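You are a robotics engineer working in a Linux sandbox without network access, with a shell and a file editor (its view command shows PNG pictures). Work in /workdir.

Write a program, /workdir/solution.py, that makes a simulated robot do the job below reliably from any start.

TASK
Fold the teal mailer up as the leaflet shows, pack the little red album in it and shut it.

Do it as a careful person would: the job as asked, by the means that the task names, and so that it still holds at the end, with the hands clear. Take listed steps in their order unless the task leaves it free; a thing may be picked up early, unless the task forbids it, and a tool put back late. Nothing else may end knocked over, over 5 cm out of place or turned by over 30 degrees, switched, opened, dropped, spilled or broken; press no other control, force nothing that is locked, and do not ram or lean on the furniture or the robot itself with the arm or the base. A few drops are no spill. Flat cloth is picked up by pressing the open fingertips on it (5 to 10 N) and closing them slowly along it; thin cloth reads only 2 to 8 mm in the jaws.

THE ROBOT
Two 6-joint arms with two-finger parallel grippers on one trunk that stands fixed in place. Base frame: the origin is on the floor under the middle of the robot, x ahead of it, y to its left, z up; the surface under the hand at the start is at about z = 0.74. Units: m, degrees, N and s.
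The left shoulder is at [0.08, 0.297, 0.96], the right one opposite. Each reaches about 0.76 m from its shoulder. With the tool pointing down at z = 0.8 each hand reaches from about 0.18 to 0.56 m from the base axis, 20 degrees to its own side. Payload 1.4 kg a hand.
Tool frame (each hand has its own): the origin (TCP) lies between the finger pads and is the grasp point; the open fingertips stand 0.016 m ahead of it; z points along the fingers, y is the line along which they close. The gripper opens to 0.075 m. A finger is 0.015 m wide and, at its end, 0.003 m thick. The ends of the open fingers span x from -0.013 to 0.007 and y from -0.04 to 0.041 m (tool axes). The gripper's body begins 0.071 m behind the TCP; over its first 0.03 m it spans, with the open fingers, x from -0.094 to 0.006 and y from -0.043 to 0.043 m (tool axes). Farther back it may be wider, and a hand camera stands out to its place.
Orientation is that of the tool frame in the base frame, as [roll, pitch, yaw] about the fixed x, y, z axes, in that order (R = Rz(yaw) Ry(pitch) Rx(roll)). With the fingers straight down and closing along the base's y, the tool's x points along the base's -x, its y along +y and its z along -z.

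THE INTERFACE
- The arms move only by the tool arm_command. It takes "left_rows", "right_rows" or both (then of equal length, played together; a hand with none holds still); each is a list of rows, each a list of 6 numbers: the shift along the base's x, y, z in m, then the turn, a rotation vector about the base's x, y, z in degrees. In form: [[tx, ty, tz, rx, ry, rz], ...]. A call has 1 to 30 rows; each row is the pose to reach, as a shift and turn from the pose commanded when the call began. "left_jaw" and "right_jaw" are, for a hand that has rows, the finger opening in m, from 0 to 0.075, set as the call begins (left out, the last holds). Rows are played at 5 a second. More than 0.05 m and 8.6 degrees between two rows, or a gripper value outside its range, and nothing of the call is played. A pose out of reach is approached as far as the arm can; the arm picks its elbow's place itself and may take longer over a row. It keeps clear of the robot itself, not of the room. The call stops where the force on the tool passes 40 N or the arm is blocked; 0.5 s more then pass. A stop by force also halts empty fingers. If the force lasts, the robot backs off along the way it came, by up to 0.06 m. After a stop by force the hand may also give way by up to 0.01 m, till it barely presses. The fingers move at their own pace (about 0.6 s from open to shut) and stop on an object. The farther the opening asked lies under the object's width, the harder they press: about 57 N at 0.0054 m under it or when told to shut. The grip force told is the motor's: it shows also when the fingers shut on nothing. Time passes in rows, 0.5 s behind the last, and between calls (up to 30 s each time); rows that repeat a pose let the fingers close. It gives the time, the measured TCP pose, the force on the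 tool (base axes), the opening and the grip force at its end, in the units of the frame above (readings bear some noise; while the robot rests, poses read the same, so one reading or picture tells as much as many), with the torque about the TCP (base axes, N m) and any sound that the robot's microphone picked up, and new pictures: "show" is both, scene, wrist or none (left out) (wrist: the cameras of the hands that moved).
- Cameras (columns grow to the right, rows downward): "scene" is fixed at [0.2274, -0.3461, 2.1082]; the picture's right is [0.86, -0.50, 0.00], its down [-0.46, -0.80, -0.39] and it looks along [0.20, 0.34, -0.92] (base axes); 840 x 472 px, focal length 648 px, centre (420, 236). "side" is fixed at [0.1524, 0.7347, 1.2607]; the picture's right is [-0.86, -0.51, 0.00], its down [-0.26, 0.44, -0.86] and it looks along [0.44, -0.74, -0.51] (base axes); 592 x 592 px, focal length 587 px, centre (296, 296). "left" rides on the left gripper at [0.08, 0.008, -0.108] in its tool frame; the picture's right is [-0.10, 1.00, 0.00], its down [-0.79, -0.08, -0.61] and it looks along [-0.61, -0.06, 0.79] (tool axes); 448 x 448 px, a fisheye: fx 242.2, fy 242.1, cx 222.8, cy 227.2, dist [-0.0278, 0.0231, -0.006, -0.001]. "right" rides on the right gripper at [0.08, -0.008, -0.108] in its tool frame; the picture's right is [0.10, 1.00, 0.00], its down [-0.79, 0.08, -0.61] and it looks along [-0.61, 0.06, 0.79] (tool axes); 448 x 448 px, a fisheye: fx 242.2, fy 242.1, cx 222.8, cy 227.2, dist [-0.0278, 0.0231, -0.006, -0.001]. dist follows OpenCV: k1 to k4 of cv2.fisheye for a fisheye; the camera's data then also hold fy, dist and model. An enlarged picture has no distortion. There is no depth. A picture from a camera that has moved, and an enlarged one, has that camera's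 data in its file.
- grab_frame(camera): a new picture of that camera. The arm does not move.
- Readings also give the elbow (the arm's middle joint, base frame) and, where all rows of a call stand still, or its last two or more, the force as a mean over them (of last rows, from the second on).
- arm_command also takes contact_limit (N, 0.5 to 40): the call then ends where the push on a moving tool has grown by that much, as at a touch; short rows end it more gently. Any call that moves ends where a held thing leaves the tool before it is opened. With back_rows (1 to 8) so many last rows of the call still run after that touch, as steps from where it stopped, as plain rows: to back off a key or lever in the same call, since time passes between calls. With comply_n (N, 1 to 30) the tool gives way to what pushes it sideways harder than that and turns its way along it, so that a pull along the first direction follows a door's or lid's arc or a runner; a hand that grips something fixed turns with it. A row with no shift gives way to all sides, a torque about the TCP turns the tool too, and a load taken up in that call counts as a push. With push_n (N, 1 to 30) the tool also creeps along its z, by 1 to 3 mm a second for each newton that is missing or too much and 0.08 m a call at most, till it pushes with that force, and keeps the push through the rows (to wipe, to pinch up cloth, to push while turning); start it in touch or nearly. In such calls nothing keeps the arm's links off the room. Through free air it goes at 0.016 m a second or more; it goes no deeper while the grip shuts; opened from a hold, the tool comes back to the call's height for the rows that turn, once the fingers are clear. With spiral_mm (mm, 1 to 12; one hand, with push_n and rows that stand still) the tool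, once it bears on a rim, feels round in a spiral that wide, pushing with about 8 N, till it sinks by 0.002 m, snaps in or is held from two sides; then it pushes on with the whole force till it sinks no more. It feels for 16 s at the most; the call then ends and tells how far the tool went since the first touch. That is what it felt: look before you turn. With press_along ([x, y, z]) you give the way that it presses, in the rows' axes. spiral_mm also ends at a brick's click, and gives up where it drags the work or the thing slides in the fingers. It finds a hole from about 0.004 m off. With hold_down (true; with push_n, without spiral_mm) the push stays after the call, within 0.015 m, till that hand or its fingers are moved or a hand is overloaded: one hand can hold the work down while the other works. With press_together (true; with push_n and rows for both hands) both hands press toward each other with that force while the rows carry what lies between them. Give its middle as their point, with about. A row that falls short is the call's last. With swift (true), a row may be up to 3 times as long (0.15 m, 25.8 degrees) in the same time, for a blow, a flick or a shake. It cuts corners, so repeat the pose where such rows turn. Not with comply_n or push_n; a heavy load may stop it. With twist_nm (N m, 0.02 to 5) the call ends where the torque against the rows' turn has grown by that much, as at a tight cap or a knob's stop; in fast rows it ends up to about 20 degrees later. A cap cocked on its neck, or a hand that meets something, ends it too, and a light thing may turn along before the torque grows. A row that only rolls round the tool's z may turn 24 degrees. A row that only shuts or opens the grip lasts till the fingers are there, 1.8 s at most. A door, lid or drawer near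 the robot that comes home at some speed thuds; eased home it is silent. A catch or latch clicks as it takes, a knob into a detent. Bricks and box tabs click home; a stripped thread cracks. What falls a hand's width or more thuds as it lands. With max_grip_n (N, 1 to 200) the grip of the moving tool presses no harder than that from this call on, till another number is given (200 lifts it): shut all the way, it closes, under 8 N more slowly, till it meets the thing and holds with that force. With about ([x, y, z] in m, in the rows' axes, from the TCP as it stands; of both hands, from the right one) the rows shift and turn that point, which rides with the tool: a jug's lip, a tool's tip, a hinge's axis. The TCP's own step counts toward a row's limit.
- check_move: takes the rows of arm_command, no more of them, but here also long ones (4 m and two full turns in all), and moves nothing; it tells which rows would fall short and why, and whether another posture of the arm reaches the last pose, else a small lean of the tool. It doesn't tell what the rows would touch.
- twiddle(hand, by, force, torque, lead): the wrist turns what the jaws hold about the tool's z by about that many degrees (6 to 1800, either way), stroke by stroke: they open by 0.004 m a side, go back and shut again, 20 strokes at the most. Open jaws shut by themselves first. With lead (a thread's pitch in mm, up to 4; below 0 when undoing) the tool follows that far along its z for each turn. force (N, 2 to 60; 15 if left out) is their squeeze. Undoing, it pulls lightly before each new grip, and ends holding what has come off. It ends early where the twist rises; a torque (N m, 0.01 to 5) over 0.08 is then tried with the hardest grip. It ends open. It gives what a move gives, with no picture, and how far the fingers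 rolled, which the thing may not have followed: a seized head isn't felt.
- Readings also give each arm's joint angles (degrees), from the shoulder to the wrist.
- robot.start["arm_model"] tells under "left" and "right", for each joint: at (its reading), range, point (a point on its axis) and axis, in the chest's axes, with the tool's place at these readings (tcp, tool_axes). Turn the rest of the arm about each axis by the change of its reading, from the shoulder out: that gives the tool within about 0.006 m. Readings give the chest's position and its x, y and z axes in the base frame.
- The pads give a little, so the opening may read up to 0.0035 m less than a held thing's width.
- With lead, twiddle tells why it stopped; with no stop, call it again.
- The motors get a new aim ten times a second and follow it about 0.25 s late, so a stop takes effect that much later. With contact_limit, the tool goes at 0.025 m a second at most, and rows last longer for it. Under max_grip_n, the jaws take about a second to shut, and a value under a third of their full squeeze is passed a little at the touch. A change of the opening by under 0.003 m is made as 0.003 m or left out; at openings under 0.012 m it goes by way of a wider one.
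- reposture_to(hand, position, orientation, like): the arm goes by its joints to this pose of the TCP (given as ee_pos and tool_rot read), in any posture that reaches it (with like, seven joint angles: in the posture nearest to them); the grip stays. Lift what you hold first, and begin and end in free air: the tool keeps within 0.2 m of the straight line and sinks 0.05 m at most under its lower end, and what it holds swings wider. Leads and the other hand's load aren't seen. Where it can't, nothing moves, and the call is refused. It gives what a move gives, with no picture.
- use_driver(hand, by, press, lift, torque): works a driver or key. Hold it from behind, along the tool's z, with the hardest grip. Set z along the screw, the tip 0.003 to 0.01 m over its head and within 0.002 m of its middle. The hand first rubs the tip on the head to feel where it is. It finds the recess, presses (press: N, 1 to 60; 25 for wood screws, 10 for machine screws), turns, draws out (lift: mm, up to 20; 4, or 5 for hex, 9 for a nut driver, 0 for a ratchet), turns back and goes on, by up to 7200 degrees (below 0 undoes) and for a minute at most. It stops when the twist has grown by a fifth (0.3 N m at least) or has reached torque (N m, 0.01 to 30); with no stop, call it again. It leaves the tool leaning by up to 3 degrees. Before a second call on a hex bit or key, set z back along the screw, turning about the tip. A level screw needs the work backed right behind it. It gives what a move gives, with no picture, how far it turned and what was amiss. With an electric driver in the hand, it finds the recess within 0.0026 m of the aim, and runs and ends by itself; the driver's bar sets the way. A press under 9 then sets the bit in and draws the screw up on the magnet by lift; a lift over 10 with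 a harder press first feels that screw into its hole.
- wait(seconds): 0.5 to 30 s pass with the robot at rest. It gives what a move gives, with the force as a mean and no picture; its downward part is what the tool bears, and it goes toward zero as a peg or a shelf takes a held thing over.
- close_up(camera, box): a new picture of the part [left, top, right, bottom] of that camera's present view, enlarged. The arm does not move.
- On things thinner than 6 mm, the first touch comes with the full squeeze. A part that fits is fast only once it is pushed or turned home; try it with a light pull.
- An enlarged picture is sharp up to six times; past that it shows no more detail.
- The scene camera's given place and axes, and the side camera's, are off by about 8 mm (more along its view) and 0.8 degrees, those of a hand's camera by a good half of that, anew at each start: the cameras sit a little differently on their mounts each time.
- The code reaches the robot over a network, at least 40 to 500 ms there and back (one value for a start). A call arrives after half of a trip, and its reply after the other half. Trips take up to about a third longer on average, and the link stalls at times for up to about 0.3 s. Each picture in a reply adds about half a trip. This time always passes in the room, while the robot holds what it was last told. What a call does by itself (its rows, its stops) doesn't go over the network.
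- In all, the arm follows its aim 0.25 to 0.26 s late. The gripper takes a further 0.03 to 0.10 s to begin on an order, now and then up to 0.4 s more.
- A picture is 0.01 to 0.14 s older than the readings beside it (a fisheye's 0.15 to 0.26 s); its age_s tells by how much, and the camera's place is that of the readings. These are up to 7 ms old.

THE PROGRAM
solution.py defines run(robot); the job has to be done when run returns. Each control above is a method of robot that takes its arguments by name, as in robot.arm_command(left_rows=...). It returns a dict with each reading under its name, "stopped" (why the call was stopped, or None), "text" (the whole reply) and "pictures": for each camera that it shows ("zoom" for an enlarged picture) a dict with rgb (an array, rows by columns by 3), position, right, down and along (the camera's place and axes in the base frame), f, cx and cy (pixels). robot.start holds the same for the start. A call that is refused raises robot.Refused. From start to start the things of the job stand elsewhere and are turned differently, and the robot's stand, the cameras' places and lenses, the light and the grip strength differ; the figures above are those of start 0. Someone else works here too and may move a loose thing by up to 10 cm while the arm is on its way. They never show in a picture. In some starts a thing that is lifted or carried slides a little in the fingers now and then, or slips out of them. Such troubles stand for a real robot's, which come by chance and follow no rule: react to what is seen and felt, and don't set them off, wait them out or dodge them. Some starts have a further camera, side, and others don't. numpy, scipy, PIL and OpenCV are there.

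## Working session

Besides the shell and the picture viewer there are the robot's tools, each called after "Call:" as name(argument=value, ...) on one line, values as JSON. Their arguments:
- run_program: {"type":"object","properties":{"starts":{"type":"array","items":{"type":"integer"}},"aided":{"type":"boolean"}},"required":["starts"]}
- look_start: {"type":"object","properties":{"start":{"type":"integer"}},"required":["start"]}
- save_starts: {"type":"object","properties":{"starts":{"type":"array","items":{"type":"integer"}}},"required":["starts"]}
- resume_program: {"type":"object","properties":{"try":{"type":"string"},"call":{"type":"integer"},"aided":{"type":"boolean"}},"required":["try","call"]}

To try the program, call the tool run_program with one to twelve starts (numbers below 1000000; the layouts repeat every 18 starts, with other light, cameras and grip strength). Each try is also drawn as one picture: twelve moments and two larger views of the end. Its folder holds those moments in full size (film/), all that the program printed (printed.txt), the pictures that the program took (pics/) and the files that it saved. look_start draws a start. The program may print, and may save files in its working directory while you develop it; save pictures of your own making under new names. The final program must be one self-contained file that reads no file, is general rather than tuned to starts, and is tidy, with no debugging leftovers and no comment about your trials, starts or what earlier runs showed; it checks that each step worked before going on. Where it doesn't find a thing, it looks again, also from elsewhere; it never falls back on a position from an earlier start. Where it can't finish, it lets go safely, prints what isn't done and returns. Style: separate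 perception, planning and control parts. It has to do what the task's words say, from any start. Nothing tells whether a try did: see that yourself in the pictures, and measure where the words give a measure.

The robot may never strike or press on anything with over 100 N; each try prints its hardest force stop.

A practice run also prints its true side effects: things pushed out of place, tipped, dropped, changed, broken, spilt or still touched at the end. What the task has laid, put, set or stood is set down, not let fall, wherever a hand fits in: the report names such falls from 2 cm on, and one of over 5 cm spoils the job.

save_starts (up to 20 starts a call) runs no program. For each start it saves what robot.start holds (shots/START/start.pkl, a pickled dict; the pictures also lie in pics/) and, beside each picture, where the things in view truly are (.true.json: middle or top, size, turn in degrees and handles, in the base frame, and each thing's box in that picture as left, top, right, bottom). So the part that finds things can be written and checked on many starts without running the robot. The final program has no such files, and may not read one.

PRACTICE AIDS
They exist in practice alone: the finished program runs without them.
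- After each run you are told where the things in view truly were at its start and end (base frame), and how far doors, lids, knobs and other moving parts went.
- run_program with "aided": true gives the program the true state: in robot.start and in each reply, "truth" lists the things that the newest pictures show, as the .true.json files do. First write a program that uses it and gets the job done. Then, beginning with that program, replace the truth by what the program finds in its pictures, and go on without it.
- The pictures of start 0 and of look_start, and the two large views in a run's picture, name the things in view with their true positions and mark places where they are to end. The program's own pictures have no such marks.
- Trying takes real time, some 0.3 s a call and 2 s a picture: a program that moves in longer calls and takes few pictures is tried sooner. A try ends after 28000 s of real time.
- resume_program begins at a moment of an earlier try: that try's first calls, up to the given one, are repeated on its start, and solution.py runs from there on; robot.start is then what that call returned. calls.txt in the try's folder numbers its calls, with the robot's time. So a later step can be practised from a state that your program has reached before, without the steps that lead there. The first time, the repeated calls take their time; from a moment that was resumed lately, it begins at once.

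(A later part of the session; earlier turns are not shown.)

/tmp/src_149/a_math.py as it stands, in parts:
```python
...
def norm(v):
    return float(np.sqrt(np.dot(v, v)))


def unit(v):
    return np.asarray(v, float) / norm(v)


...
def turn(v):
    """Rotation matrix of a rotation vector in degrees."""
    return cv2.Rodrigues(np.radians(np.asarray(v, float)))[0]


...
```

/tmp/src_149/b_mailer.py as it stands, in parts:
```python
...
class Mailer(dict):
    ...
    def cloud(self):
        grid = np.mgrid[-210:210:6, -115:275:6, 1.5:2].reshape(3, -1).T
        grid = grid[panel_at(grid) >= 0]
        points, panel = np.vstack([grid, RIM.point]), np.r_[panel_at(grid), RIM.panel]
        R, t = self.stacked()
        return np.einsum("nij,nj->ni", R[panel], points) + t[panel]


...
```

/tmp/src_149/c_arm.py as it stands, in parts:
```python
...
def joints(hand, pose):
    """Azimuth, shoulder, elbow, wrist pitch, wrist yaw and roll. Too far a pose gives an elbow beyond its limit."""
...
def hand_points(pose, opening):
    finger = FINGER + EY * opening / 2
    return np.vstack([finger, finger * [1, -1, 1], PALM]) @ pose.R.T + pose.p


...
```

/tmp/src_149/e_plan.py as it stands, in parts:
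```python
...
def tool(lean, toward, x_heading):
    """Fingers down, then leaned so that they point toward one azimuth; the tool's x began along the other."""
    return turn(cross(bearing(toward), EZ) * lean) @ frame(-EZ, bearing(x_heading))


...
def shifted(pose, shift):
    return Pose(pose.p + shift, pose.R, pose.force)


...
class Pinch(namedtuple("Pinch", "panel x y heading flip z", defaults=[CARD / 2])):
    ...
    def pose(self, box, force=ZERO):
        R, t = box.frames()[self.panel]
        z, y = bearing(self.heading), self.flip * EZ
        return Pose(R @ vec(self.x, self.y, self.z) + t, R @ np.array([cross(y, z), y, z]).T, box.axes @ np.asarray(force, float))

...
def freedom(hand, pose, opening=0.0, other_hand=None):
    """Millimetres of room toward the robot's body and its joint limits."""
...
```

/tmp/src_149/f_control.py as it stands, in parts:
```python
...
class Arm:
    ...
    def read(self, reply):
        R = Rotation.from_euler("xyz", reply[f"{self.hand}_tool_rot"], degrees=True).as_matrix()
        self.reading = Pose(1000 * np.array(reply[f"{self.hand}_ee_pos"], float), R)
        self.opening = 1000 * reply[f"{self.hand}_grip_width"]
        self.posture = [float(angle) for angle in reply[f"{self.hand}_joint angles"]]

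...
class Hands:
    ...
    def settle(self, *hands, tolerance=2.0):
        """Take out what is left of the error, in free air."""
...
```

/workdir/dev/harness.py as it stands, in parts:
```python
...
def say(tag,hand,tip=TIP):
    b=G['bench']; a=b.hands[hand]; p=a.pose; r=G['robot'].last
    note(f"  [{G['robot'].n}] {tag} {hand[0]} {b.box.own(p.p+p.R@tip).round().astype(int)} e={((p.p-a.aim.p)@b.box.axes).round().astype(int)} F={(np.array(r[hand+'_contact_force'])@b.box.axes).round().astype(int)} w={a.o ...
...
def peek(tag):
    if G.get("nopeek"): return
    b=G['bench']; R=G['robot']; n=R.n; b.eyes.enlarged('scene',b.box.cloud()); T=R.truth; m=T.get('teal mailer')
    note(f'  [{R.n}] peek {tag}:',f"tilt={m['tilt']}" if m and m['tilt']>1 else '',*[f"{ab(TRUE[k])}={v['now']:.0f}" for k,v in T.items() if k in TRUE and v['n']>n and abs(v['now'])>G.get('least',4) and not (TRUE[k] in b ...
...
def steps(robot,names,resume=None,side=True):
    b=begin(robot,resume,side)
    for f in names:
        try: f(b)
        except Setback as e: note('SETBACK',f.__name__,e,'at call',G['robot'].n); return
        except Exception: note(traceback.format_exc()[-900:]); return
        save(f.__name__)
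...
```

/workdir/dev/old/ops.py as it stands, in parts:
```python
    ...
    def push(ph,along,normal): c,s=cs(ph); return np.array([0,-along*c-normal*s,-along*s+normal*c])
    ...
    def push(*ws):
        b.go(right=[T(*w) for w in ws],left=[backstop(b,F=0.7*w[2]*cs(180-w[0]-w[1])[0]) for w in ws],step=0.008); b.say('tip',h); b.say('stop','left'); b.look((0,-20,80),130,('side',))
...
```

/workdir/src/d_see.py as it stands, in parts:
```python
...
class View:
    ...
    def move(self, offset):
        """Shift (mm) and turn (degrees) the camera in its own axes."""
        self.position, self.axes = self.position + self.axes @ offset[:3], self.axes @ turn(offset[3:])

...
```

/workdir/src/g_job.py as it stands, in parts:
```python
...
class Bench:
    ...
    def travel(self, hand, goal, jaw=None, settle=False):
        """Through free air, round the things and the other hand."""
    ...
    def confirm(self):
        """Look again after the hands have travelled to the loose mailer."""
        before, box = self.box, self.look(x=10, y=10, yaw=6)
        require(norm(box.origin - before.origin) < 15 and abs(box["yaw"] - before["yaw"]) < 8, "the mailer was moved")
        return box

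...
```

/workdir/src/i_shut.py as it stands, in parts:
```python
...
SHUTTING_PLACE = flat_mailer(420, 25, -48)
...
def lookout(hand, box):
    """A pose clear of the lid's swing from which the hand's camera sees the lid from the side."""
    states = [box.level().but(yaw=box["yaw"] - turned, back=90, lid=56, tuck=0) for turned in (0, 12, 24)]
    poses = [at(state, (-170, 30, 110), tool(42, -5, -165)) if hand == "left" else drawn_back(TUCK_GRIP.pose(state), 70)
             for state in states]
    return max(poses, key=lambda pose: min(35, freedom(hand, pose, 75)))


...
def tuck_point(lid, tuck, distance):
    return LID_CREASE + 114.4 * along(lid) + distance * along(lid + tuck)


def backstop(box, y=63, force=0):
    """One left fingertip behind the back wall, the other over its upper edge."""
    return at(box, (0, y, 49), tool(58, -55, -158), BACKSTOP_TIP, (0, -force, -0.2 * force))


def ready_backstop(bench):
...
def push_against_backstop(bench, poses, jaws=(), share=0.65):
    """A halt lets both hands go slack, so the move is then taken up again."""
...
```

View /tmp/a.png

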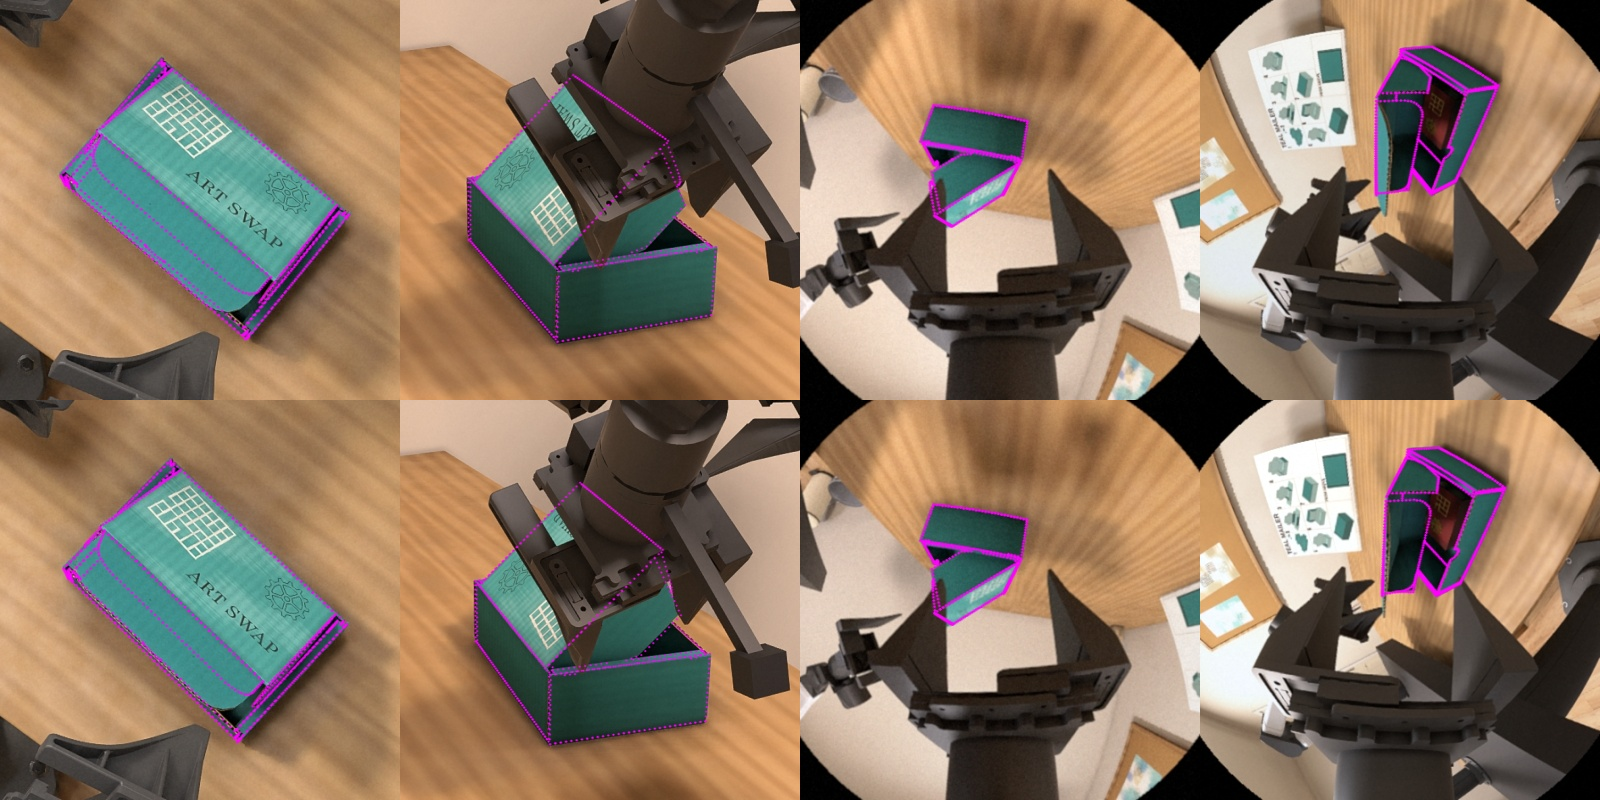

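```bash
cd /workdir; cat src/e_plan.py; sed -n 60,200p src/b_mailer.py
```

```text
from d_see import *


def tool(lean, toward, x_heading):
    """Fingers down, then leaned so that they point toward one azimuth; the tool's x began along the other."""
    return turn(cross(bearing(toward), EZ) * lean) @ frame(-EZ, bearing(x_heading))


def hand_tool(hand, lean, toward, x_heading):
    """As tool for the right hand, mirrored for the left."""
    return tool(lean, toward, x_heading) if hand == "right" else tool(lean, 180 - toward, 180 - x_heading)


def pad(opening):
    """The end of the finger on the tool's y side; a negative opening gives the other one."""
    return vec(-2, opening / 2, 16)


def at(box, point, R, tip=TIP, force=ZERO):
    """The pose with its tip at a point; point, orientation and force are in the mailer's frame."""
    R = box.axes @ R
    return Pose(box.origin + box.axes @ np.asarray(point, float) - R @ tip, R, box.axes @ np.asarray(force, float))


def reach_out(hand, point, lean, force=ZERO):
    """Fingertips at a point of the base frame, leaning away from the hand's shoulder."""
    out = azimuth(point - SHOULDER[hand])
    R = tool(lean, out, out + 180)
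    return Pose(point - R @ TIP, R, np.asarray(force, float))


def drawn_back(pose, distance):
    return Pose(pose.p - pose.R[:, 2] * distance, pose.R)


def shifted(pose, shift):
    return Pose(pose.p + shift, pose.R, pose.force)


def landing(pose):
    """The last millimetres down to a pose that bears on something, slowly, and only then its force."""
    return [Pose(pose.p + up * EZ, pose.R) for up in (12, 8, 4, 0)] + [pose]


def halfway(hand, start, goal):
    """Between two poses, turned the way round that the joints allow."""
    return Pose((start.p + goal.p) / 2, linkage(hand, (joints(hand, start) + joints(hand, goal)) / 2)[0].R)


def above_table(pose, opening):
    """Raised as far as is needed to keep the hand off the table."""
    return shifted(pose, max(0, TABLE + 7 - hand_points(pose, opening)[:, 2].min()) * EZ)


def rest_pose(hand):
    return reach_out(hand, vec(260, -400 * SIDE[hand], 905), 0)


class Pinch(namedtuple("Pinch", "panel x y heading flip z", defaults=[CARD / 2])):
    """A grip on a panel: place of the TCP and heading of the fingers in the flat blank; flip is the side of the tool's y."""

    def pose(self, box, force=ZERO):
        R, t = box.frames()[self.panel]
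        z, y = bearing(self.heading), self.flip * EZ
        return Pose(R @ vec(self.x, self.y, self.z) + t, R @ np.array([cross(y, z), y, z]).T, box.axes @ np.asarray(force, float))

    def as_held(self, box, pose):
        R, t = box.frames()[self.panel]
        x, y, _ = (pose.p - t) @ R
        return self._replace(x=x, y=y, heading=self.heading + wrap(azimuth(pose.R[:, 2] @ R) - self.heading))


def plan_way(hand, start, goal, opening, things, other_hand, room=25.0):
    """Poses that lead through free air from start to goal, and what is left of the cost of coming near anything."""
    trees = cKDTree(things), cKDTree(other_hand)
    q0, q1, rotation = joints(hand, start), joints(hand, goal), turn_of(goal.R @ start.R.T)
    tips = start.p + start.R @ TIP, goal.p + goal.R @ TIP

    def way(x, by_joints):
        for t in np.linspace(0, 1, 13)[1:]:
            s = np.clip((t - x[6]) / (1 - x[6] - x[7]), 0, 1)
            R = linkage(hand, q0 + (q1 - q0) * s)[0].R if by_joints and t < 1 else turn(rotation * s) @ start.R
            detour = [np.interp(t, [0, 0.25, 0.75, 1], [0, a, b, 0]) for a, b in zip(x[:3], x[3:6])]
            yield Pose(tips[0] * (1 - t) + tips[1] * t + detour - R @ TIP, R)

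    def gaps(pose):
        points = hand_points(pose, opening)
        body = np.vstack([points, wrist_points(hand, pose)])
        return vec(trees[0].query(body, distance_upper_bound=room)[0].min(),
                   trees[1].query(body, distance_upper_bound=room + 15)[0].min() - 15,
                   points[:, 2].min() - TABLE + 5, trunk_gap(points), 4 * margin(hand, pose))

    def cost(x, by_joints, bound):
        total, q = (norm(x[:3]) + norm(x[3:6])) / 330, q0
        for pose in list(way(x, by_joints))[:-1]:
            before, q = q, joints(hand, pose)
            total += max(0, np.abs(q - before).max() - 25) / 5 + 10 * np.sum(np.maximum(0, 1 - gaps(pose) / room) ** 2)
            if total > bound:
                break
        return total

    best = (1e9, None, None)
    for by_joints in (False, True):
        for up in (0, 50, 100):
            x = vec(0, 0, up, 0, 0, up, 0.1, 0.1)
            best = min(best, (cost(x, by_joints, best[0]), x, by_joints), key=lambda entry: entry[0])
    random = np.random.default_rng(0)
    for _ in range(150):
        if best[0] < 0.8:
            break
        x = best[1] + random.normal(size=8) * np.repeat([30, 0.1], [6, 2]) * (random.random(8) < 0.5)
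        x[6:] = np.clip(x[6:], 0, 0.4)
        by_joints = best[2] ^ (random.random() < 0.15)
        best = min(best, (cost(x, by_joints, best[0]), x, by_joints), key=lambda entry: entry[0])
    return list(way(*best[1:])), best[0]


def freedom(hand, pose, opening=0.0, other_hand=None):
    """Millimetres of room toward the robot's body and its joint limits."""
    room = 4 * margin(hand, pose)
    if room > 0:
        points = hand_points(pose, opening)
        room = min(room, trunk_gap(points))
        if other_hand is not None:
            room = min(room, cKDTree(other_hand).query(points)[0].min() - 15)
    return room


def survey_poses(hand, box, random):
    """Endless varied poses over the work place from which the hand's camera sees the flat mailer."""
    middle = box.origin + 50 * box.axes[:, 1]
    while True:
        R = turn(-90 * EZ) @ hand_tool(hand, random.uniform(0, 60), random.uniform(60, 260), random.uniform(-180, 180))
        tip = random.uniform([280, -110 - 40 * SIDE[hand], TABLE + 60], [500, 190 - 40 * SIDE[hand], TABLE + 150])
        pose = Pose(tip - R @ TIP, R)
        sight = middle - pose.p - R @ vec(80, 0, -108)
        if unit(sight) @ R @ vec(-0.61, 0, 0.79) > 0.8 and norm(sight) > 200 and freedom(hand, pose, 75) > 40:
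            points = hand_points(pose, 75)
            if points[:, 2].min() > TABLE + 50 and points[:, 0].max() < 560:
                yield pose


def drag_plan(box, goal):
    """A spot on the flat blank and a lean for each hand's fingertips, and the mailer's states on the way."""
    steps = int(max(norm(goal.origin - box.origin) / 20, abs(goal["yaw"] - box["yaw"]) / 8)) + 1
    states = [box.toward(goal, share) for share in np.linspace(0, 1, steps + 1)]

    def room(choice):
        least = 70
        for state in states[:-1:2] + states[-1:]:
            left, right = (reach_out(hand, state.origin + state.axes @ spot, lean) for hand, (spot, lean) in zip(HANDS, choice))
            least = min(least, freedom("left", left), freedom("right", right, 0, hand_points(left, 0)))
        return least

    lefts = [(vec(x, y, CARD), lean) for x, y in ((-125, 0), (-110, 85), (-50, 150), (-30, 205)) for lean in (20, 12, 5)]
    rights = [(vec(x, y, CARD), lean) for x, y in ((120, 0), (165, 10)) for lean in (20, 35)]
    return dict(zip(HANDS, max(((a, b) for a in lefts for b in rights), key=room))), states


def dragging_posture(hand, points):
    """Poses for the fingertips at all the points. They slip on what they lean over by more than 45 degrees."""
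    def touch(point, force=ZERO, *, lean, aside, roll):
        out = azimuth(point - SHOULDER[hand]) + aside
        R = tool(lean, out, out + 180 + roll)
        return Pose(point - R @ TIP, R, force)

    def room(pose):
        return min(26, margin(hand, pose), 0.6 * trunk_gap(hand_points(pose, 40)))

    choices = [partial(touch, lean=lean, aside=aside, roll=roll)
               for roll, aside in ((0, 0), (60, 0), (90, 15), (105, 10)) for lean in (10, 15, 20, 25, 30, 35, 39, 42)]
    return max(choices, key=lambda choice: min(room(choice(point)) for point in points))


def near_corner(album, hand):
    """From the middle of the album's cover to the spot on it that the hand reaches best."""
    axes, half = turn(album.yaw * EZ), vec(*ALBUM_SIZE[:2], 48) / 2 - 24
    return axes @ np.clip(unit(SHOULDER[hand] - album.centre) @ axes * 32, -half, half)

    def __init__(self, step=4.0):
        rows = []
        for i, (*_, outline) in enumerate(PANELS.values()):
            corners = np.array(outline, float)
            if cv2.contourArea(corners.astype("f4"), True) < 0:
                corners = corners[::-1]
            for a, b in zip(corners, np.roll(corners, -1, 0)):
                n, d = int(np.ceil(norm(b - a) / step)), unit(b - a)
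                rows += [(*(a + (b - a) * t / n), CARD / 2, d[1], -d[0], 0, i, t) for t in range(n)]
        rows = np.array(rows)
        self.point, self.normal, self.panel = rows[:, :3], rows[:, 3:6], rows[:, 6].astype(int)
        self.corner = rows[:, 7] == 0
        beyond = panel_at(self.point + 1.5 * self.normal)
        parent = np.array([-9] + [list(PANELS).index(PANELS[name][0]) for name in HINGES])
        self.cut = (beyond < 0) | ((parent[beyond] != self.panel) & (parent[self.panel] != beyond))


RIM = Rim()


class Mailer(dict):
    """Pose and crease angles. Own frame: origin under the base's middle, x to the right, y to the back."""

    def but(self, changes=(), **more):
        return Mailer({**self, **dict(changes), **more})

    def toward(self, other, share):
        return Mailer({name: value + (other[name] - value) * share for name, value in self.items()})

    def level(self):
        return self.but(z=TABLE, pitch=0, roll=0)

    def tipped(self, pivot, **angles):
        """With another pitch or roll, turned about a point of the base."""
        box = self.but(angles)
        return box.but(zip("xyz", self.origin + (self.axes - box.axes) @ pivot))

    @property
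    def origin(self):
        return vec(self["x"], self["y"], self["z"])

    @property
    def axes(self):
        return turn(EZ * self["yaw"]) @ turn([self["pitch"], self["roll"], 0])

    def own(self, point):
        return (point - self.origin) @ self.axes

    def spot(self, panel, x, y, z=CARD / 2):
        """Where a point of the flat blank is now, in the mailer's own frame."""
        R, t = self.frames()[panel]
        return self.own(R @ vec(x, y, z) + t)

    def frames(self):
        """Rotation and shift that carry each panel from the flat blank into the base frame."""
        frames = {"base": (self.axes, self.origin)}
        for name in HINGES:
            parent, point, out, _ = PANELS[name]
            (Rp, tp), pivot, R = frames[parent], vec(*point, CARD / 2), turn(cross(out, EZ) * self[name])
            frames[name] = (Rp @ R, tp + Rp @ (pivot - R @ pivot))
        return frames

    def stacked(self):
        R, t = zip(*self.frames().values())
        return np.array(R), np.array(t)

    def cloud(self):
        grid = np.mgrid[-210:210:6, -115:275:6, 1.5:2].reshape(3, -1).T
        grid = grid[panel_at(grid) >= 0]
        points, panel = np.vstack([grid, RIM.point]), np.r_[panel_at(grid), RIM.panel]
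        R, t = self.stacked()
        return np.einsum("nij,nj->ni", R[panel], points) + t[panel]


def flat_mailer(x, y, yaw):
    return Mailer(dict.fromkeys(POSE + HINGES, 0.0), x=x, y=y, z=TABLE, yaw=yaw)


ALBUM_SIZE = vec(56, 90, 22)
Album = namedtuple("Album", "centre yaw")


def album_corners(album):
    """The four upper corners, then the four lower ones."""
    signs = np.array([(x, y, z) for z in (1, -1) for x, y in ((1, 1), (-1, 1), (-1, -1), (1, -1))])
    return (signs * ALBUM_SIZE / 2) @ turn(EZ * album.yaw).T + album.centre
```

```bash
cd /workdir; cat > /tmp/lk.py <<'EOF'
import sys; sys.path.insert(0,'/workdir/src')
from j_run import *
np.set_printoptions(precision=1,suppress=True,linewidth=200)
box=SHUTTING_PLACE.but({k:90 for k in HINGES},lid=47,tuck=28)
def cam(pose,box): return box.own(pose.p+pose.R@vec(80,0,-108)),(pose.R@vec(-0.61,0,0.79))@box.axes
for h in HANDS: p=lookout(h,box); print(h,box.own(p.p),*cam(p,box),freedom(h,p,75))
boxes=[box.but(x=420+dx,y=25+dy,yaw=-48+dw) for dx,dy,dw in ((0,0,0),(-30,0,0),(30,0,0),(0,-40,-8),(0,20,6))]
cl=cKDTree(np.vstack([box.but(lid=l,tuck=t).cloud() for l,t in ((35,0),(55,0),(75,0))]))
rng=np.random.default_rng(0); res=[]
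for i in range(6000):
    pt=rng.uniform([120,-170,20],[260,60,130]).round(-1); a=(round(rng.uniform(20,85)/5)*5,round(rng.uniform(100,240)/5)*5,round(rng.uniform(-180,180)/15)*15)
    p=at(box,pt,tool(*a)); c,d=cam(p,box); s=vec(30,-50,110)-c
    if unit(s)@d<0.85 or c[2]>170 or norm(s)>340: continue
    P=hand_points(p,75)
    if P[:,2].min()<TABLE+30 or cl.query(P)[0].min()<40: continue
    f=min(freedom('right',at(b,pt,tool(*a)),75) for b in boxes)
    if f>25: res.append((c[2],pt,a,c,round(f),round(unit(s)@d,2),np.abs(joints('right',p)-joints('right',lookout('right',box))).max().round()))
for r in sorted(res,key=lambda r:r[0])[:25]: print(*r[1:])
EOF
python /tmp/lk.py
```

```text
left [-181.8   30.3  120.3] [-311.8   14.3  150.2] [ 1.   0.1 -0.2] 53.87548573870463
right [  76.2 -114.5  171.8] [ 190.9 -172.7  211.1] [-0.9  0.4 -0.3] 45.667591010663045
[ 190. -120.   80.] (65, 125, -45) [ 285.4 -231.5   59. ] 94 0.97 36.0
[140. -90. 100.] (80, 120, -15) [ 256.1 -175.1   64.3] 65 0.99 47.0
[220. -80.  60.] (55, 135, -30) [ 338.7 -168.7   66. ] 42 0.96 61.0
[210. -20.  70.] (65, 120, -15) [ 328.4 -109.2   69.6] 83 0.92 45.0
[ 140. -120.   60.] (55, 135, -75) [ 211.3 -249.3   72.7] 132 0.95 55.0
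[ 200. -110.   70.] (60, 115, -30) [ 302.  -217.5   73.6] 100 0.97 31.0
[ 120. -150.   70.] (55, 140, -30) [ 242.1 -233.9   74.7] 48 0.99 46.0
[ 200. -170.  130.] (80, 100, -60) [ 251.1 -298.1   75.6] 39 0.9 65.0
[130. -90.  60.] (50, 145, -30) [ 254.6 -168.5   76.8] 79 0.98 52.0
[ 210. -110.   60.] (50, 125, -45) [ 305.7 -221.9   77.5] 125 0.94 41.0
[220. -50.  60.] (50, 135, -30) [ 337.9 -137.9   78.7] 68 0.93 67.0
[ 150. -150.  110.] (70, 140, -60) [ 241.1 -263.    79.8] 49 0.98 77.0
[ 190. -150.   80.] (60, 135, -75) [ 261.7 -279.7   80.2] 107 0.95 63.0
[ 190. -120.   50.] (45, 105, -60) [ 247.6 -253.    81.3] 145 0.89 49.0
[ 170. -140.   40.] (40, 145, -30) [ 290.4 -215.6   82.1] 56 0.95 55.0
[140. -80.  90.] (75, 120, 0) [ 266.5 -157.    82.4] 75 1.0 37.0
[ 130. -160.   90.] (60, 115, -90) [ 159.5 -305.3   87.4] 89 0.96 78.0
[160.   0. 100.] (60, 140, -45) [ 268.6 -100.5   91. ] 108 0.85 78.0
[ 120. -170.   60.] (45, 105, -60) [ 177.6 -303.    91.3] 69 0.97 54.0
[ 160. -110.   70.] (50, 130, -75) [ 225.  -241.3   92.5] 154 0.92 58.0
[ 160. -160.   40.] (35, 120, -60) [ 229.  -279.5   94.1] 152 0.92 45.0
[ 120. -130.   90.] (65, 125, -105) [ 145.5 -276.    94.4] 98 0.94 93.0
[ 230. -100.   90.] (55, 130, -60) [ 313.9 -222.1   94.7] 128 0.91 61.0
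[180. -10. 100.] (65, 110, -30) [ 276.9 -122.1   95.3] 158 0.86 38.0
[190. -90. 110.] (60, 125, -45) [ 286.2 -202.5  101.8] 117 0.94 39.0
```

```bash
cd /workdir; ls runs/158_start416/pics | grep png | tail -130 | tr '\n' ' '; cat runs/158_start416/printed.txt
```

```text
453_right.png 456_zoom.png 457_zoom.png 458_left.png 459_right.png 471_zoom.png 472_zoom.png 473_left.png 474_right.png 476_zoom.png 477_zoom.png 478_left.png 479_right.png 495_zoom.png 496_zoom.png 497_left.png 498_right.png 503_zoom.png 504_zoom.png 505_left.png 506_right.png 507_zoom.png 508_right.png 510_zoom.png 511_right.png 518_zoom.png 519_right.png 524_zoom.png 525_right.png 535_zoom.png 536_zoom.png 537_left.png 538_right.png 543_zoom.png 544_zoom.png 545_left.png 546_right.png 547_zoom.png 548_zoom.png 549_left.png 550_right.png 556_zoom.png 557_zoom.png 558_left.png 559_right.png 560_zoom.png 561_zoom.png 562_left.png 563_right.png 564_right.png 567_zoom.png 568_zoom.png 569_left.png 570_right.png 574_zoom.png 575_zoom.png 576_left.png 577_right.png 579_zoom.png 580_zoom.png 581_left.png 582_right.png 586_zoom.png 587_zoom.png 588_left.png 589_right.png 593_zoom.png 594_zoom.png 595_left.png 596_right.png 601_zoom.png 602_zoom.png 603_left.png 604_right.png 611_zoom.png 612_zoom.png 613_left.png 614_right.png 619_zoom.png 620_zoom.png 621_left.png 622_right.png 630_zoom.png 631_zoom.png 632_left.png 633_right.png 638_zoom.png 639_zoom.png 640_left.png 641_right.png 647_zoom.png 648_zoom.png 649_left.png 650_right.png 660_zoom.png 661_zoom.png 662_left.png 663_right.png 671_zoom.png 672_zoom.png 673_left.png 674_right.png 675_zoom.png 676_zoom.png 677_left.png 678_right.png 681_zoom.png 682_zoom.png 683_left.png 684_right.png 687_zoom.png 688_zoom.png 689_left.png 690_right.png 693_zoom.png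 694_zoom.png 695_left.png 696_right.png 703_zoom.png 704_zoom.png 705_left.png 706_right.png 721_zoom.png 722_zoom.png 723_left.png 724_right.png 738_zoom.png 739_zoom.png 740_left.png 741_right.png Trying again, because the finger lost the tuck flap's edge
Trying again, because the mailer has slid too far from its place
Trying again, because the right hand found no way
Trying again, because the right hand found no way
Not done, because the right hand found no way: tuck the lid in
```

```bash
cd /workdir; python - <<'EOF'
import cv2,numpy as np
d='/workdir/runs/158_start416/pics/'
fs=['647_zoom','660_zoom','661_zoom','663_right','671_zoom','672_zoom','674_right','676_zoom','681_zoom','694_zoom']
ims=[]
for f in fs:
    im=cv2.resize(cv2.imread(d+f+'.png'),(300,260),interpolation=cv2.INTER_AREA); cv2.putText(im,f,(3,14),0,0.5,(255,255,255),1); ims.append(im)
cv2.imwrite('/tmp/a.png',np.vstack([np.hstack(ims[:5]),np.hstack(ims[5:])]))
EOF
sed -n 600,640p runs/158_start416/calls.txt | tr '\n' ';'
```

```text
600 1064.6 s arm_command;601 1066.6 s arm_command;602 1068.1 s arm_command;603 1070.5 s arm_command;604 1072.0 s arm_command;605 1073.3 s arm_command;606 1074.8 s arm_command;607 1076.4 s arm_command;608 1076.7 s close_up;609 1077.2 s close_up;610 1077.7 s grab_frame;611 1078.1 s grab_frame;612 1081.5 s arm_command;613 1083.1 s arm_command;614 1088.3 s arm_command;615 1090.8 s arm_command;616 1092.4 s arm_command;617 1099.3 s arm_command;618 1100.5 s arm_command;619 1100.8 s close_up;620 1101.3 s close_up;621 1101.8 s grab_frame;622 1102.3 s grab_frame;623 1103.6 s close_up;624 1104.1 s close_up;625 1104.6 s grab_frame;626 1105.0 s grab_frame;627 1112.9 s arm_command;628 1118.5 s arm_command;629 1118.8 s close_up;630 1119.4 s close_up;631 1119.9 s grab_frame;632 1120.3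 s grab_frame;633 1132.6 s arm_command;634 1132.9 s close_up;635 1133.5 s close_up;636 1133.9 s grab_frame;637 1134.4 s grab_frame;638 1139.6 s arm_command;639 1141.4 s arm_command;640 1141.8 s close_up;
```

View /tmp/a.png

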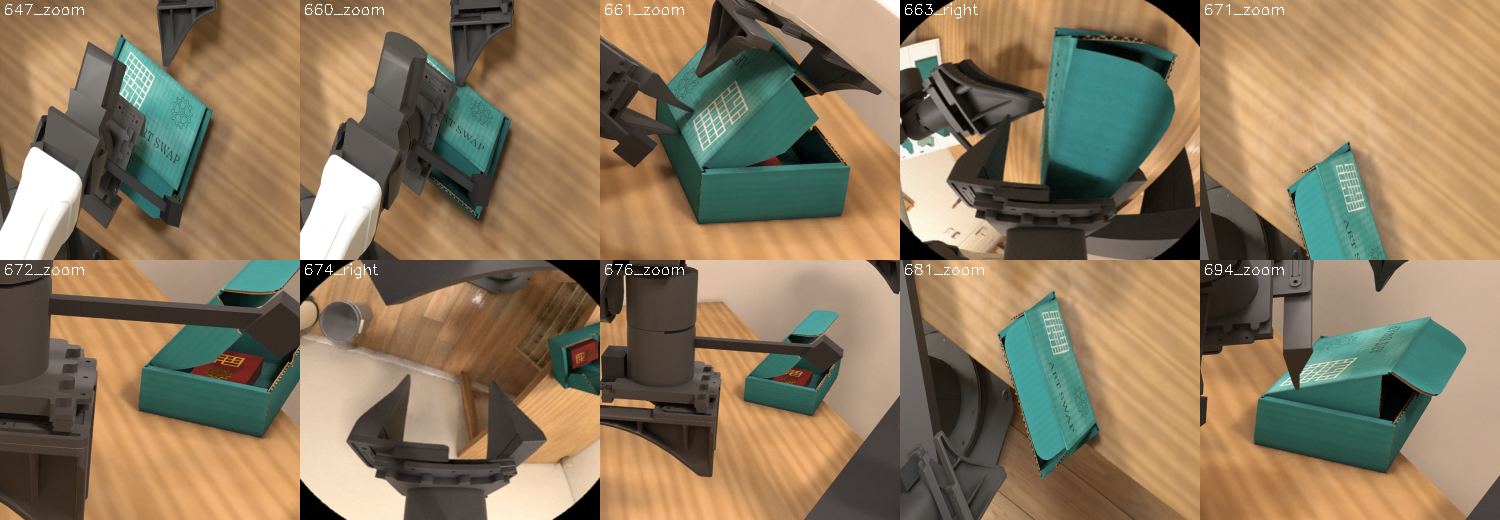

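```bash
cd /workdir; cat > /tmp/push.py <<'EOF'
import sys; sys.path.insert(0,'/workdir/dev')
from harness import *
def single(bench,way=((45,5),(60,6.5),(80,7),(100,7.5),(115,8.5),(128,9)),lean0=8,height=71,depth=11):
    hands, box = bench.hands, bench.box.level()
    contact = vec(-2, -2.5-0.236*depth, 16-depth)
    def level(tuck): return next(l for l in np.arange(45,88,0.5) if tuck_point(l,tuck,46.3)[2]<height)
    def on_edge(lid,tuck,push=0,off=0):
        point=tuck_point(lid,tuck,46.3)
        return at(box,point-off*EY,turn((lean0+0.75*max(0,lid+tuck-150))*EX)@tool(0,0,0),contact,push*unit(LID_CREASE-point))
    ready_backstop(bench)
    bench.travel("right", shifted(on_edge(box["lid"], box["tuck"], off=15), 25 * EZ), jaw=0, settle=True)
    box = bench.confirm().level(); lid,tuck=box['lid'],box['tuck']
    hands.move({"left": backstop(box), "right": on_edge(lid,tuck,off=10)}, step=10)
    hands.settle("right")
    push_against_backstop(bench,[on_edge(lid,tuck,off=-2),on_edge(lid,tuck,2)])
    say('astride','right',contact); say('stop','left',BACKSTOP_TIP); peek('astride')
    for t,f in way:
        push_against_backstop(bench,[on_edge(min(lid,level(t)),t,f)])
        say('astride','right',contact); say('stop','left',BACKSTOP_TIP); peek('astride')
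    push_against_backstop(bench,[on_edge(55,100,2),on_edge(52,70,0,6)])
    say('astride','right',contact); say('stop','left',BACKSTOP_TIP); peek('astride')
    hands.go('right',shifted(on_edge(50,60,0,15),30*EZ),step=10); peek('off')
EOF
cat > solution.py <<'EOF'
exec(open('/tmp/push.py').read())
def run(robot): steps(robot,[single],resume=('159_start424',618))
EOF
```

```text
(no output)
```

Call:
resume_program(try="159_start424", call=618, aided=true)

```text
start 424: the program ran to its end; ended at 1076 s after 25 calls; force stops 0; side effects: none; picture: runs/160_start424/film.png
truly, at the start (base frame, m): teal mailer middle [0.318, 0.116, 0.741], turned -26.0 degrees; little red album middle [0.571, -0.074, 0.751], turned 17.0 degrees; teal mailer inside top [0.32, 0.12, 0.743], turned -26.0 degrees; teal mailer left lid wing middle [0.304, 0.314, 0.741], turned to 0.0 degrees (shut 90.0, open 0.0); teal mailer lid middle [0.394, 0.268, 0.741], turned to -0.0 degrees (shut 90.0, open 0.0); teal mailer back wall middle [0.356, 0.193, 0.741], turned to -0.0 degrees (shut 90.0, open 0.0); teal mailer tuck flap middle [0.429, 0.34, 0.741], turned to -0.0 degrees (shut 90.0, open 0.0); teal mailer left back ear middle [0.252, 0.243, 0.741], turned to 0.0 degrees (shut 90.0, open 0.0); teal mailer right lid wing middle [0.485, 0.224, 0.741], turned to 0.0 degrees (shut 90.0, open 0.0); teal mailer left outer wall middle [0.211, 0.17, 0.741], turned to -0.0 degrees (shut 90.0, open 0.0); teal mailer right back ear middle [0.459, 0.14, 0.741], turned to 0.0 degrees (shut 90.0, open 0.0); teal mailer left wall top middle [0.184, 0.183, 0.741], turned to 0.0 degrees (shut 90.0, open 0.0); teal mailer left inner wall middle [0.158, 0.196, 0.741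], turned to 0.0 degrees (shut 90.0, open 0.0); teal mailer right outer wall middle [0.426, 0.063, 0.741], turned to -0.0 degrees (shut 90.0, open 0.0); teal mailer front wall middle [0.28, 0.04, 0.741], turned to 0.0 degrees (shut 90.0, open 0.0); teal mailer left front ear middle [0.177, 0.092, 0.741], turned to -0.0 degrees (shut 90.0, open 0.0)
truly, at the end (base frame, m): teal mailer middle [0.43, 0.023, 0.741], turned -49.0 degrees; little red album middle [0.437, 0.02, 0.754], turned 41.0 degrees; teal mailer inside top [0.433, 0.025, 0.743], turned -49.0 degrees; teal mailer back wall middle [0.474, 0.061, 0.768], turned to 90.7 degrees (shut 90.0, open 0.0); teal mailer lid middle [0.447, 0.037, 0.839], turned to 38.6 degrees (shut 90.0, open 0.0); teal mailer tuck flap middle [0.405, 0.001, 0.87], turned to 86.5 degrees (shut 90.0, open 0.0); teal mailer left lid wing middle [0.379, 0.089, 0.828], turned to 85.2 degrees (shut 90.0, open 0.0); teal mailer left back ear middle [0.395, 0.112, 0.766], turned to 89.5 degrees (shut 90.0, open 0.0); teal mailer right lid wing middle [0.49, -0.036, 0.828], turned to 85.0 degrees (shut 90.0, open 0.0); teal mailer right back ear middle [0.514, -0.023, 0.766], turned to 89.5 degrees (shut 90.0, open 0.0); teal mailer left wall top middle [0.371, 0.09, 0.795], turned to 86.0 degrees (shut 90.0, open 0.0); teal mailer left inner wall middle [0.373, 0.087, 0.769], turned to 93.2 degrees (shut 90.0, open 0.0); teal mailer right wall top middle [0.49, -0.045, 0.794], turned to 91.0 degrees (shut 90.0, open 0.0); teal mailer right inner wall middle [0.487, -0.042, 0.768], turned to 88.2 degrees (shut 90.0, open 0.0); teal mailer left outer wall middle [0.368, 0.093, 0.768], turned to 89.5 degrees (shut 90.0, open 0.0); teal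 mailer right outer wall middle [0.492, -0.048, 0.768], turned to 89.4 degrees (shut 90.0, open 0.0)
truly, parts that move: teal mailer left lid wing turns from 90 (shut) to 0 (open) degrees: 0 at the start, -3.1 to 95.9 on the way, 85.2 at the end; teal mailer lid turns from 90 (shut) to 0 (open) degrees: -0 at the start, -0.4 to 85.9 on the way, 38.6 at the end; teal mailer back wall turns from 90 (shut) to 0 (open) degrees: -0 at the start, -0 to 92.3 on the way, 90.7 at the end; teal mailer tuck flap turns from 90 (shut) to 0 (open) degrees: -0 at the start, -16.6 to 156.3 on the way, 86.5 at the end; teal mailer left back ear turns from 90 (shut) to 0 (open) degrees: 0 at the start, -9.9 to 156.2 on the way, 89.5 at the end; teal mailer right lid wing turns from 90 (shut) to 0 (open) degrees: 0 at the start, -1.5 to 95.2 on the way, 85 at the end; teal mailer left outer wall turns from 90 (shut) to 0 (open) degrees: -0 at the start, -0 to 90.5 on the way, 89.5 at the end; teal mailer right back ear turns from 90 (shut) to 0 (open) degrees: 0 at the start, -1 to 139.6 on the way, 89.5 at the end
```

```bash
cd /workdir; cat > /tmp/v.sh <<'EOF'
#!/bin/bash
for d in /workdir/runs/$1*; do echo $d; sed -E 's/ (f|b)=(8[6-9]|9[0-9])(\([-+][0-9]+\))?//g; s/ (lw|rw)=8[5-9](\([-+][0-9]+\))?//g; s/ (lt|li|rt|ri)=[0-9]+(\([-+][0-9]+\))?//g; s/ dyaw=-?[0-9]+//; s/ w=[0-9.]+//; s/ +/ /g; s/peek [a-z]+://; s/\[[0-9]+\] //' $d/notes.txt | awk '/^ (astride|flap|wedge|open|press) r/{r=$0; next} /^ stop l/{l=$0; sub(/ e=.*/,"",l); next} /^ want/{next} {print r l $0; r="";l=""}' | cut -c1-140; done
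EOF
chmod +x /tmp/v.sh; /tmp/v.sh 160
```

```text
/workdir/runs/160_start424
 look [426 23] -49 z1 p1 r-0 n544 b1 | dxy=[ 2 -1] tilt=0 l=74 t=26
 astride r [ 0 -92 79] e=[-1 4 2] F=[0 0 0] stop l [ 2 64 53]  l=74 t=27
 astride r [ -1 -84 72] e=[-1 6 2] F=[ 0 -8 0] stop l [ 3 66 52]  l=73 t=39
 astride r [ -1 -75 72] e=[-2 8 1] F=[ 0 -8 1] stop l [ 3 67 52]  l=70 t=54
 astride r [ -2 -50 78] e=[-2 19 7] F=[ 1 -6 1] stop l [ 2 67 50]  l=57 t=92
 astride r [ -2 -21 85] e=[-2 33 14] F=[ 0 -1 -1] stop l [ 0 65 49]  l=48 t=129
 astride r [-2 -9 92] e=[-2 34 21] F=[0 1 0] stop l [-2 61 48]  l=43 t=147
 astride r [-2 -1 98] e=[-3 31 27] F=[ 0 0 -1] stop l [-2 60 49]  l=40 t=156
 astride r [ 1 -73 101] e=[0 3 1] F=[ 0 1 -1] stop l [ 1 65 54]  l=39 t=86
  l=39 t=86
=== single done at call 643
```

```bash
cd /workdir; wc -l src/*.py; cat /tmp/push.py; cat /tmp/v.sh; cat /tmp/stub.py; cat solution.py | head -30
```

```text
   78 src/a_math.py
  146 src/b_mailer.py
  115 src/c_arm.py
  333 src/d_see.py
  178 src/e_plan.py
  188 src/f_control.py
  232 src/g_job.py
  357 src/h_fold.py
  401 src/i_shut.py
   63 src/j_run.py
 2091 total
import sys; sys.path.insert(0,'/workdir/dev')
from harness import *
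def single(bench,way=((45,5),(60,6.5),(80,7),(100,7.5),(115,8.5),(128,9)),lean0=8,height=71,depth=11):
    hands, box = bench.hands, bench.box.level()
    contact = vec(-2, -2.5-0.236*depth, 16-depth)
    def level(tuck): return next(l for l in np.arange(45,88,0.5) if tuck_point(l,tuck,46.3)[2]<height)
    def on_edge(lid,tuck,push=0,off=0):
        point=tuck_point(lid,tuck,46.3)
        return at(box,point-off*EY,turn((lean0+0.75*max(0,lid+tuck-150))*EX)@tool(0,0,0),contact,push*unit(LID_CREASE-point))
    ready_backstop(bench)
    bench.travel("right", shifted(on_edge(box["lid"], box["tuck"], off=15), 25 * EZ), jaw=0, settle=True)
    box = bench.confirm().level(); lid,tuck=box['lid'],box['tuck']
    hands.move({"left": backstop(box), "right": on_edge(lid,tuck,off=10)}, step=10)
    hands.settle("right")
    push_against_backstop(bench,[on_edge(lid,tuck,off=-2),on_edge(lid,tuck,2)])
    say('astride','right',contact); say('stop','left',BACKSTOP_TIP); peek('astride')
    for t,f in way:
        push_against_backstop(bench,[on_edge(min(lid,level(t)),t,f)])
        say('astride','right',contact); say('stop','left',BACKSTOP_TIP); peek('astride')
    push_against_backstop(bench,[on_edge(55,100,2),on_edge(52,70,0,6)])
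    say('astride','right',contact); say('stop','left',BACKSTOP_TIP); peek('astride')
    hands.go('right',shifted(on_edge(50,60,0,15),30*EZ),step=10); peek('off')
#!/bin/bash
for d in /workdir/runs/$1*; do echo $d; sed -E 's/ (f|b)=(8[6-9]|9[0-9])(\([-+][0-9]+\))?//g; s/ (lw|rw)=8[5-9](\([-+][0-9]+\))?//g; s/ (lt|li|rt|ri)=[0-9]+(\([-+][0-9]+\))?//g; s/ dyaw=-?[0-9]+//; s/ w=[0-9.]+//; s/ +/ /g; s/peek [a-z]+://; s/\[[0-9]+\] //' $d/notes.txt | awk '/^ (astride|flap|wedge|open|press) r/{r=$0; next} /^ stop l/{l=$0; sub(/ e=.*/,"",l); next} /^ want/{next} {print r l $0; r="";l=""}' | cut -c1-140; done
import sys; sys.path.insert(0,'/workdir/dev')
from harness import *
def run(robot): stages(robot)
exec(open('/tmp/push.py').read())
def run(robot): steps(robot,[single],resume=('159_start424',618))
```

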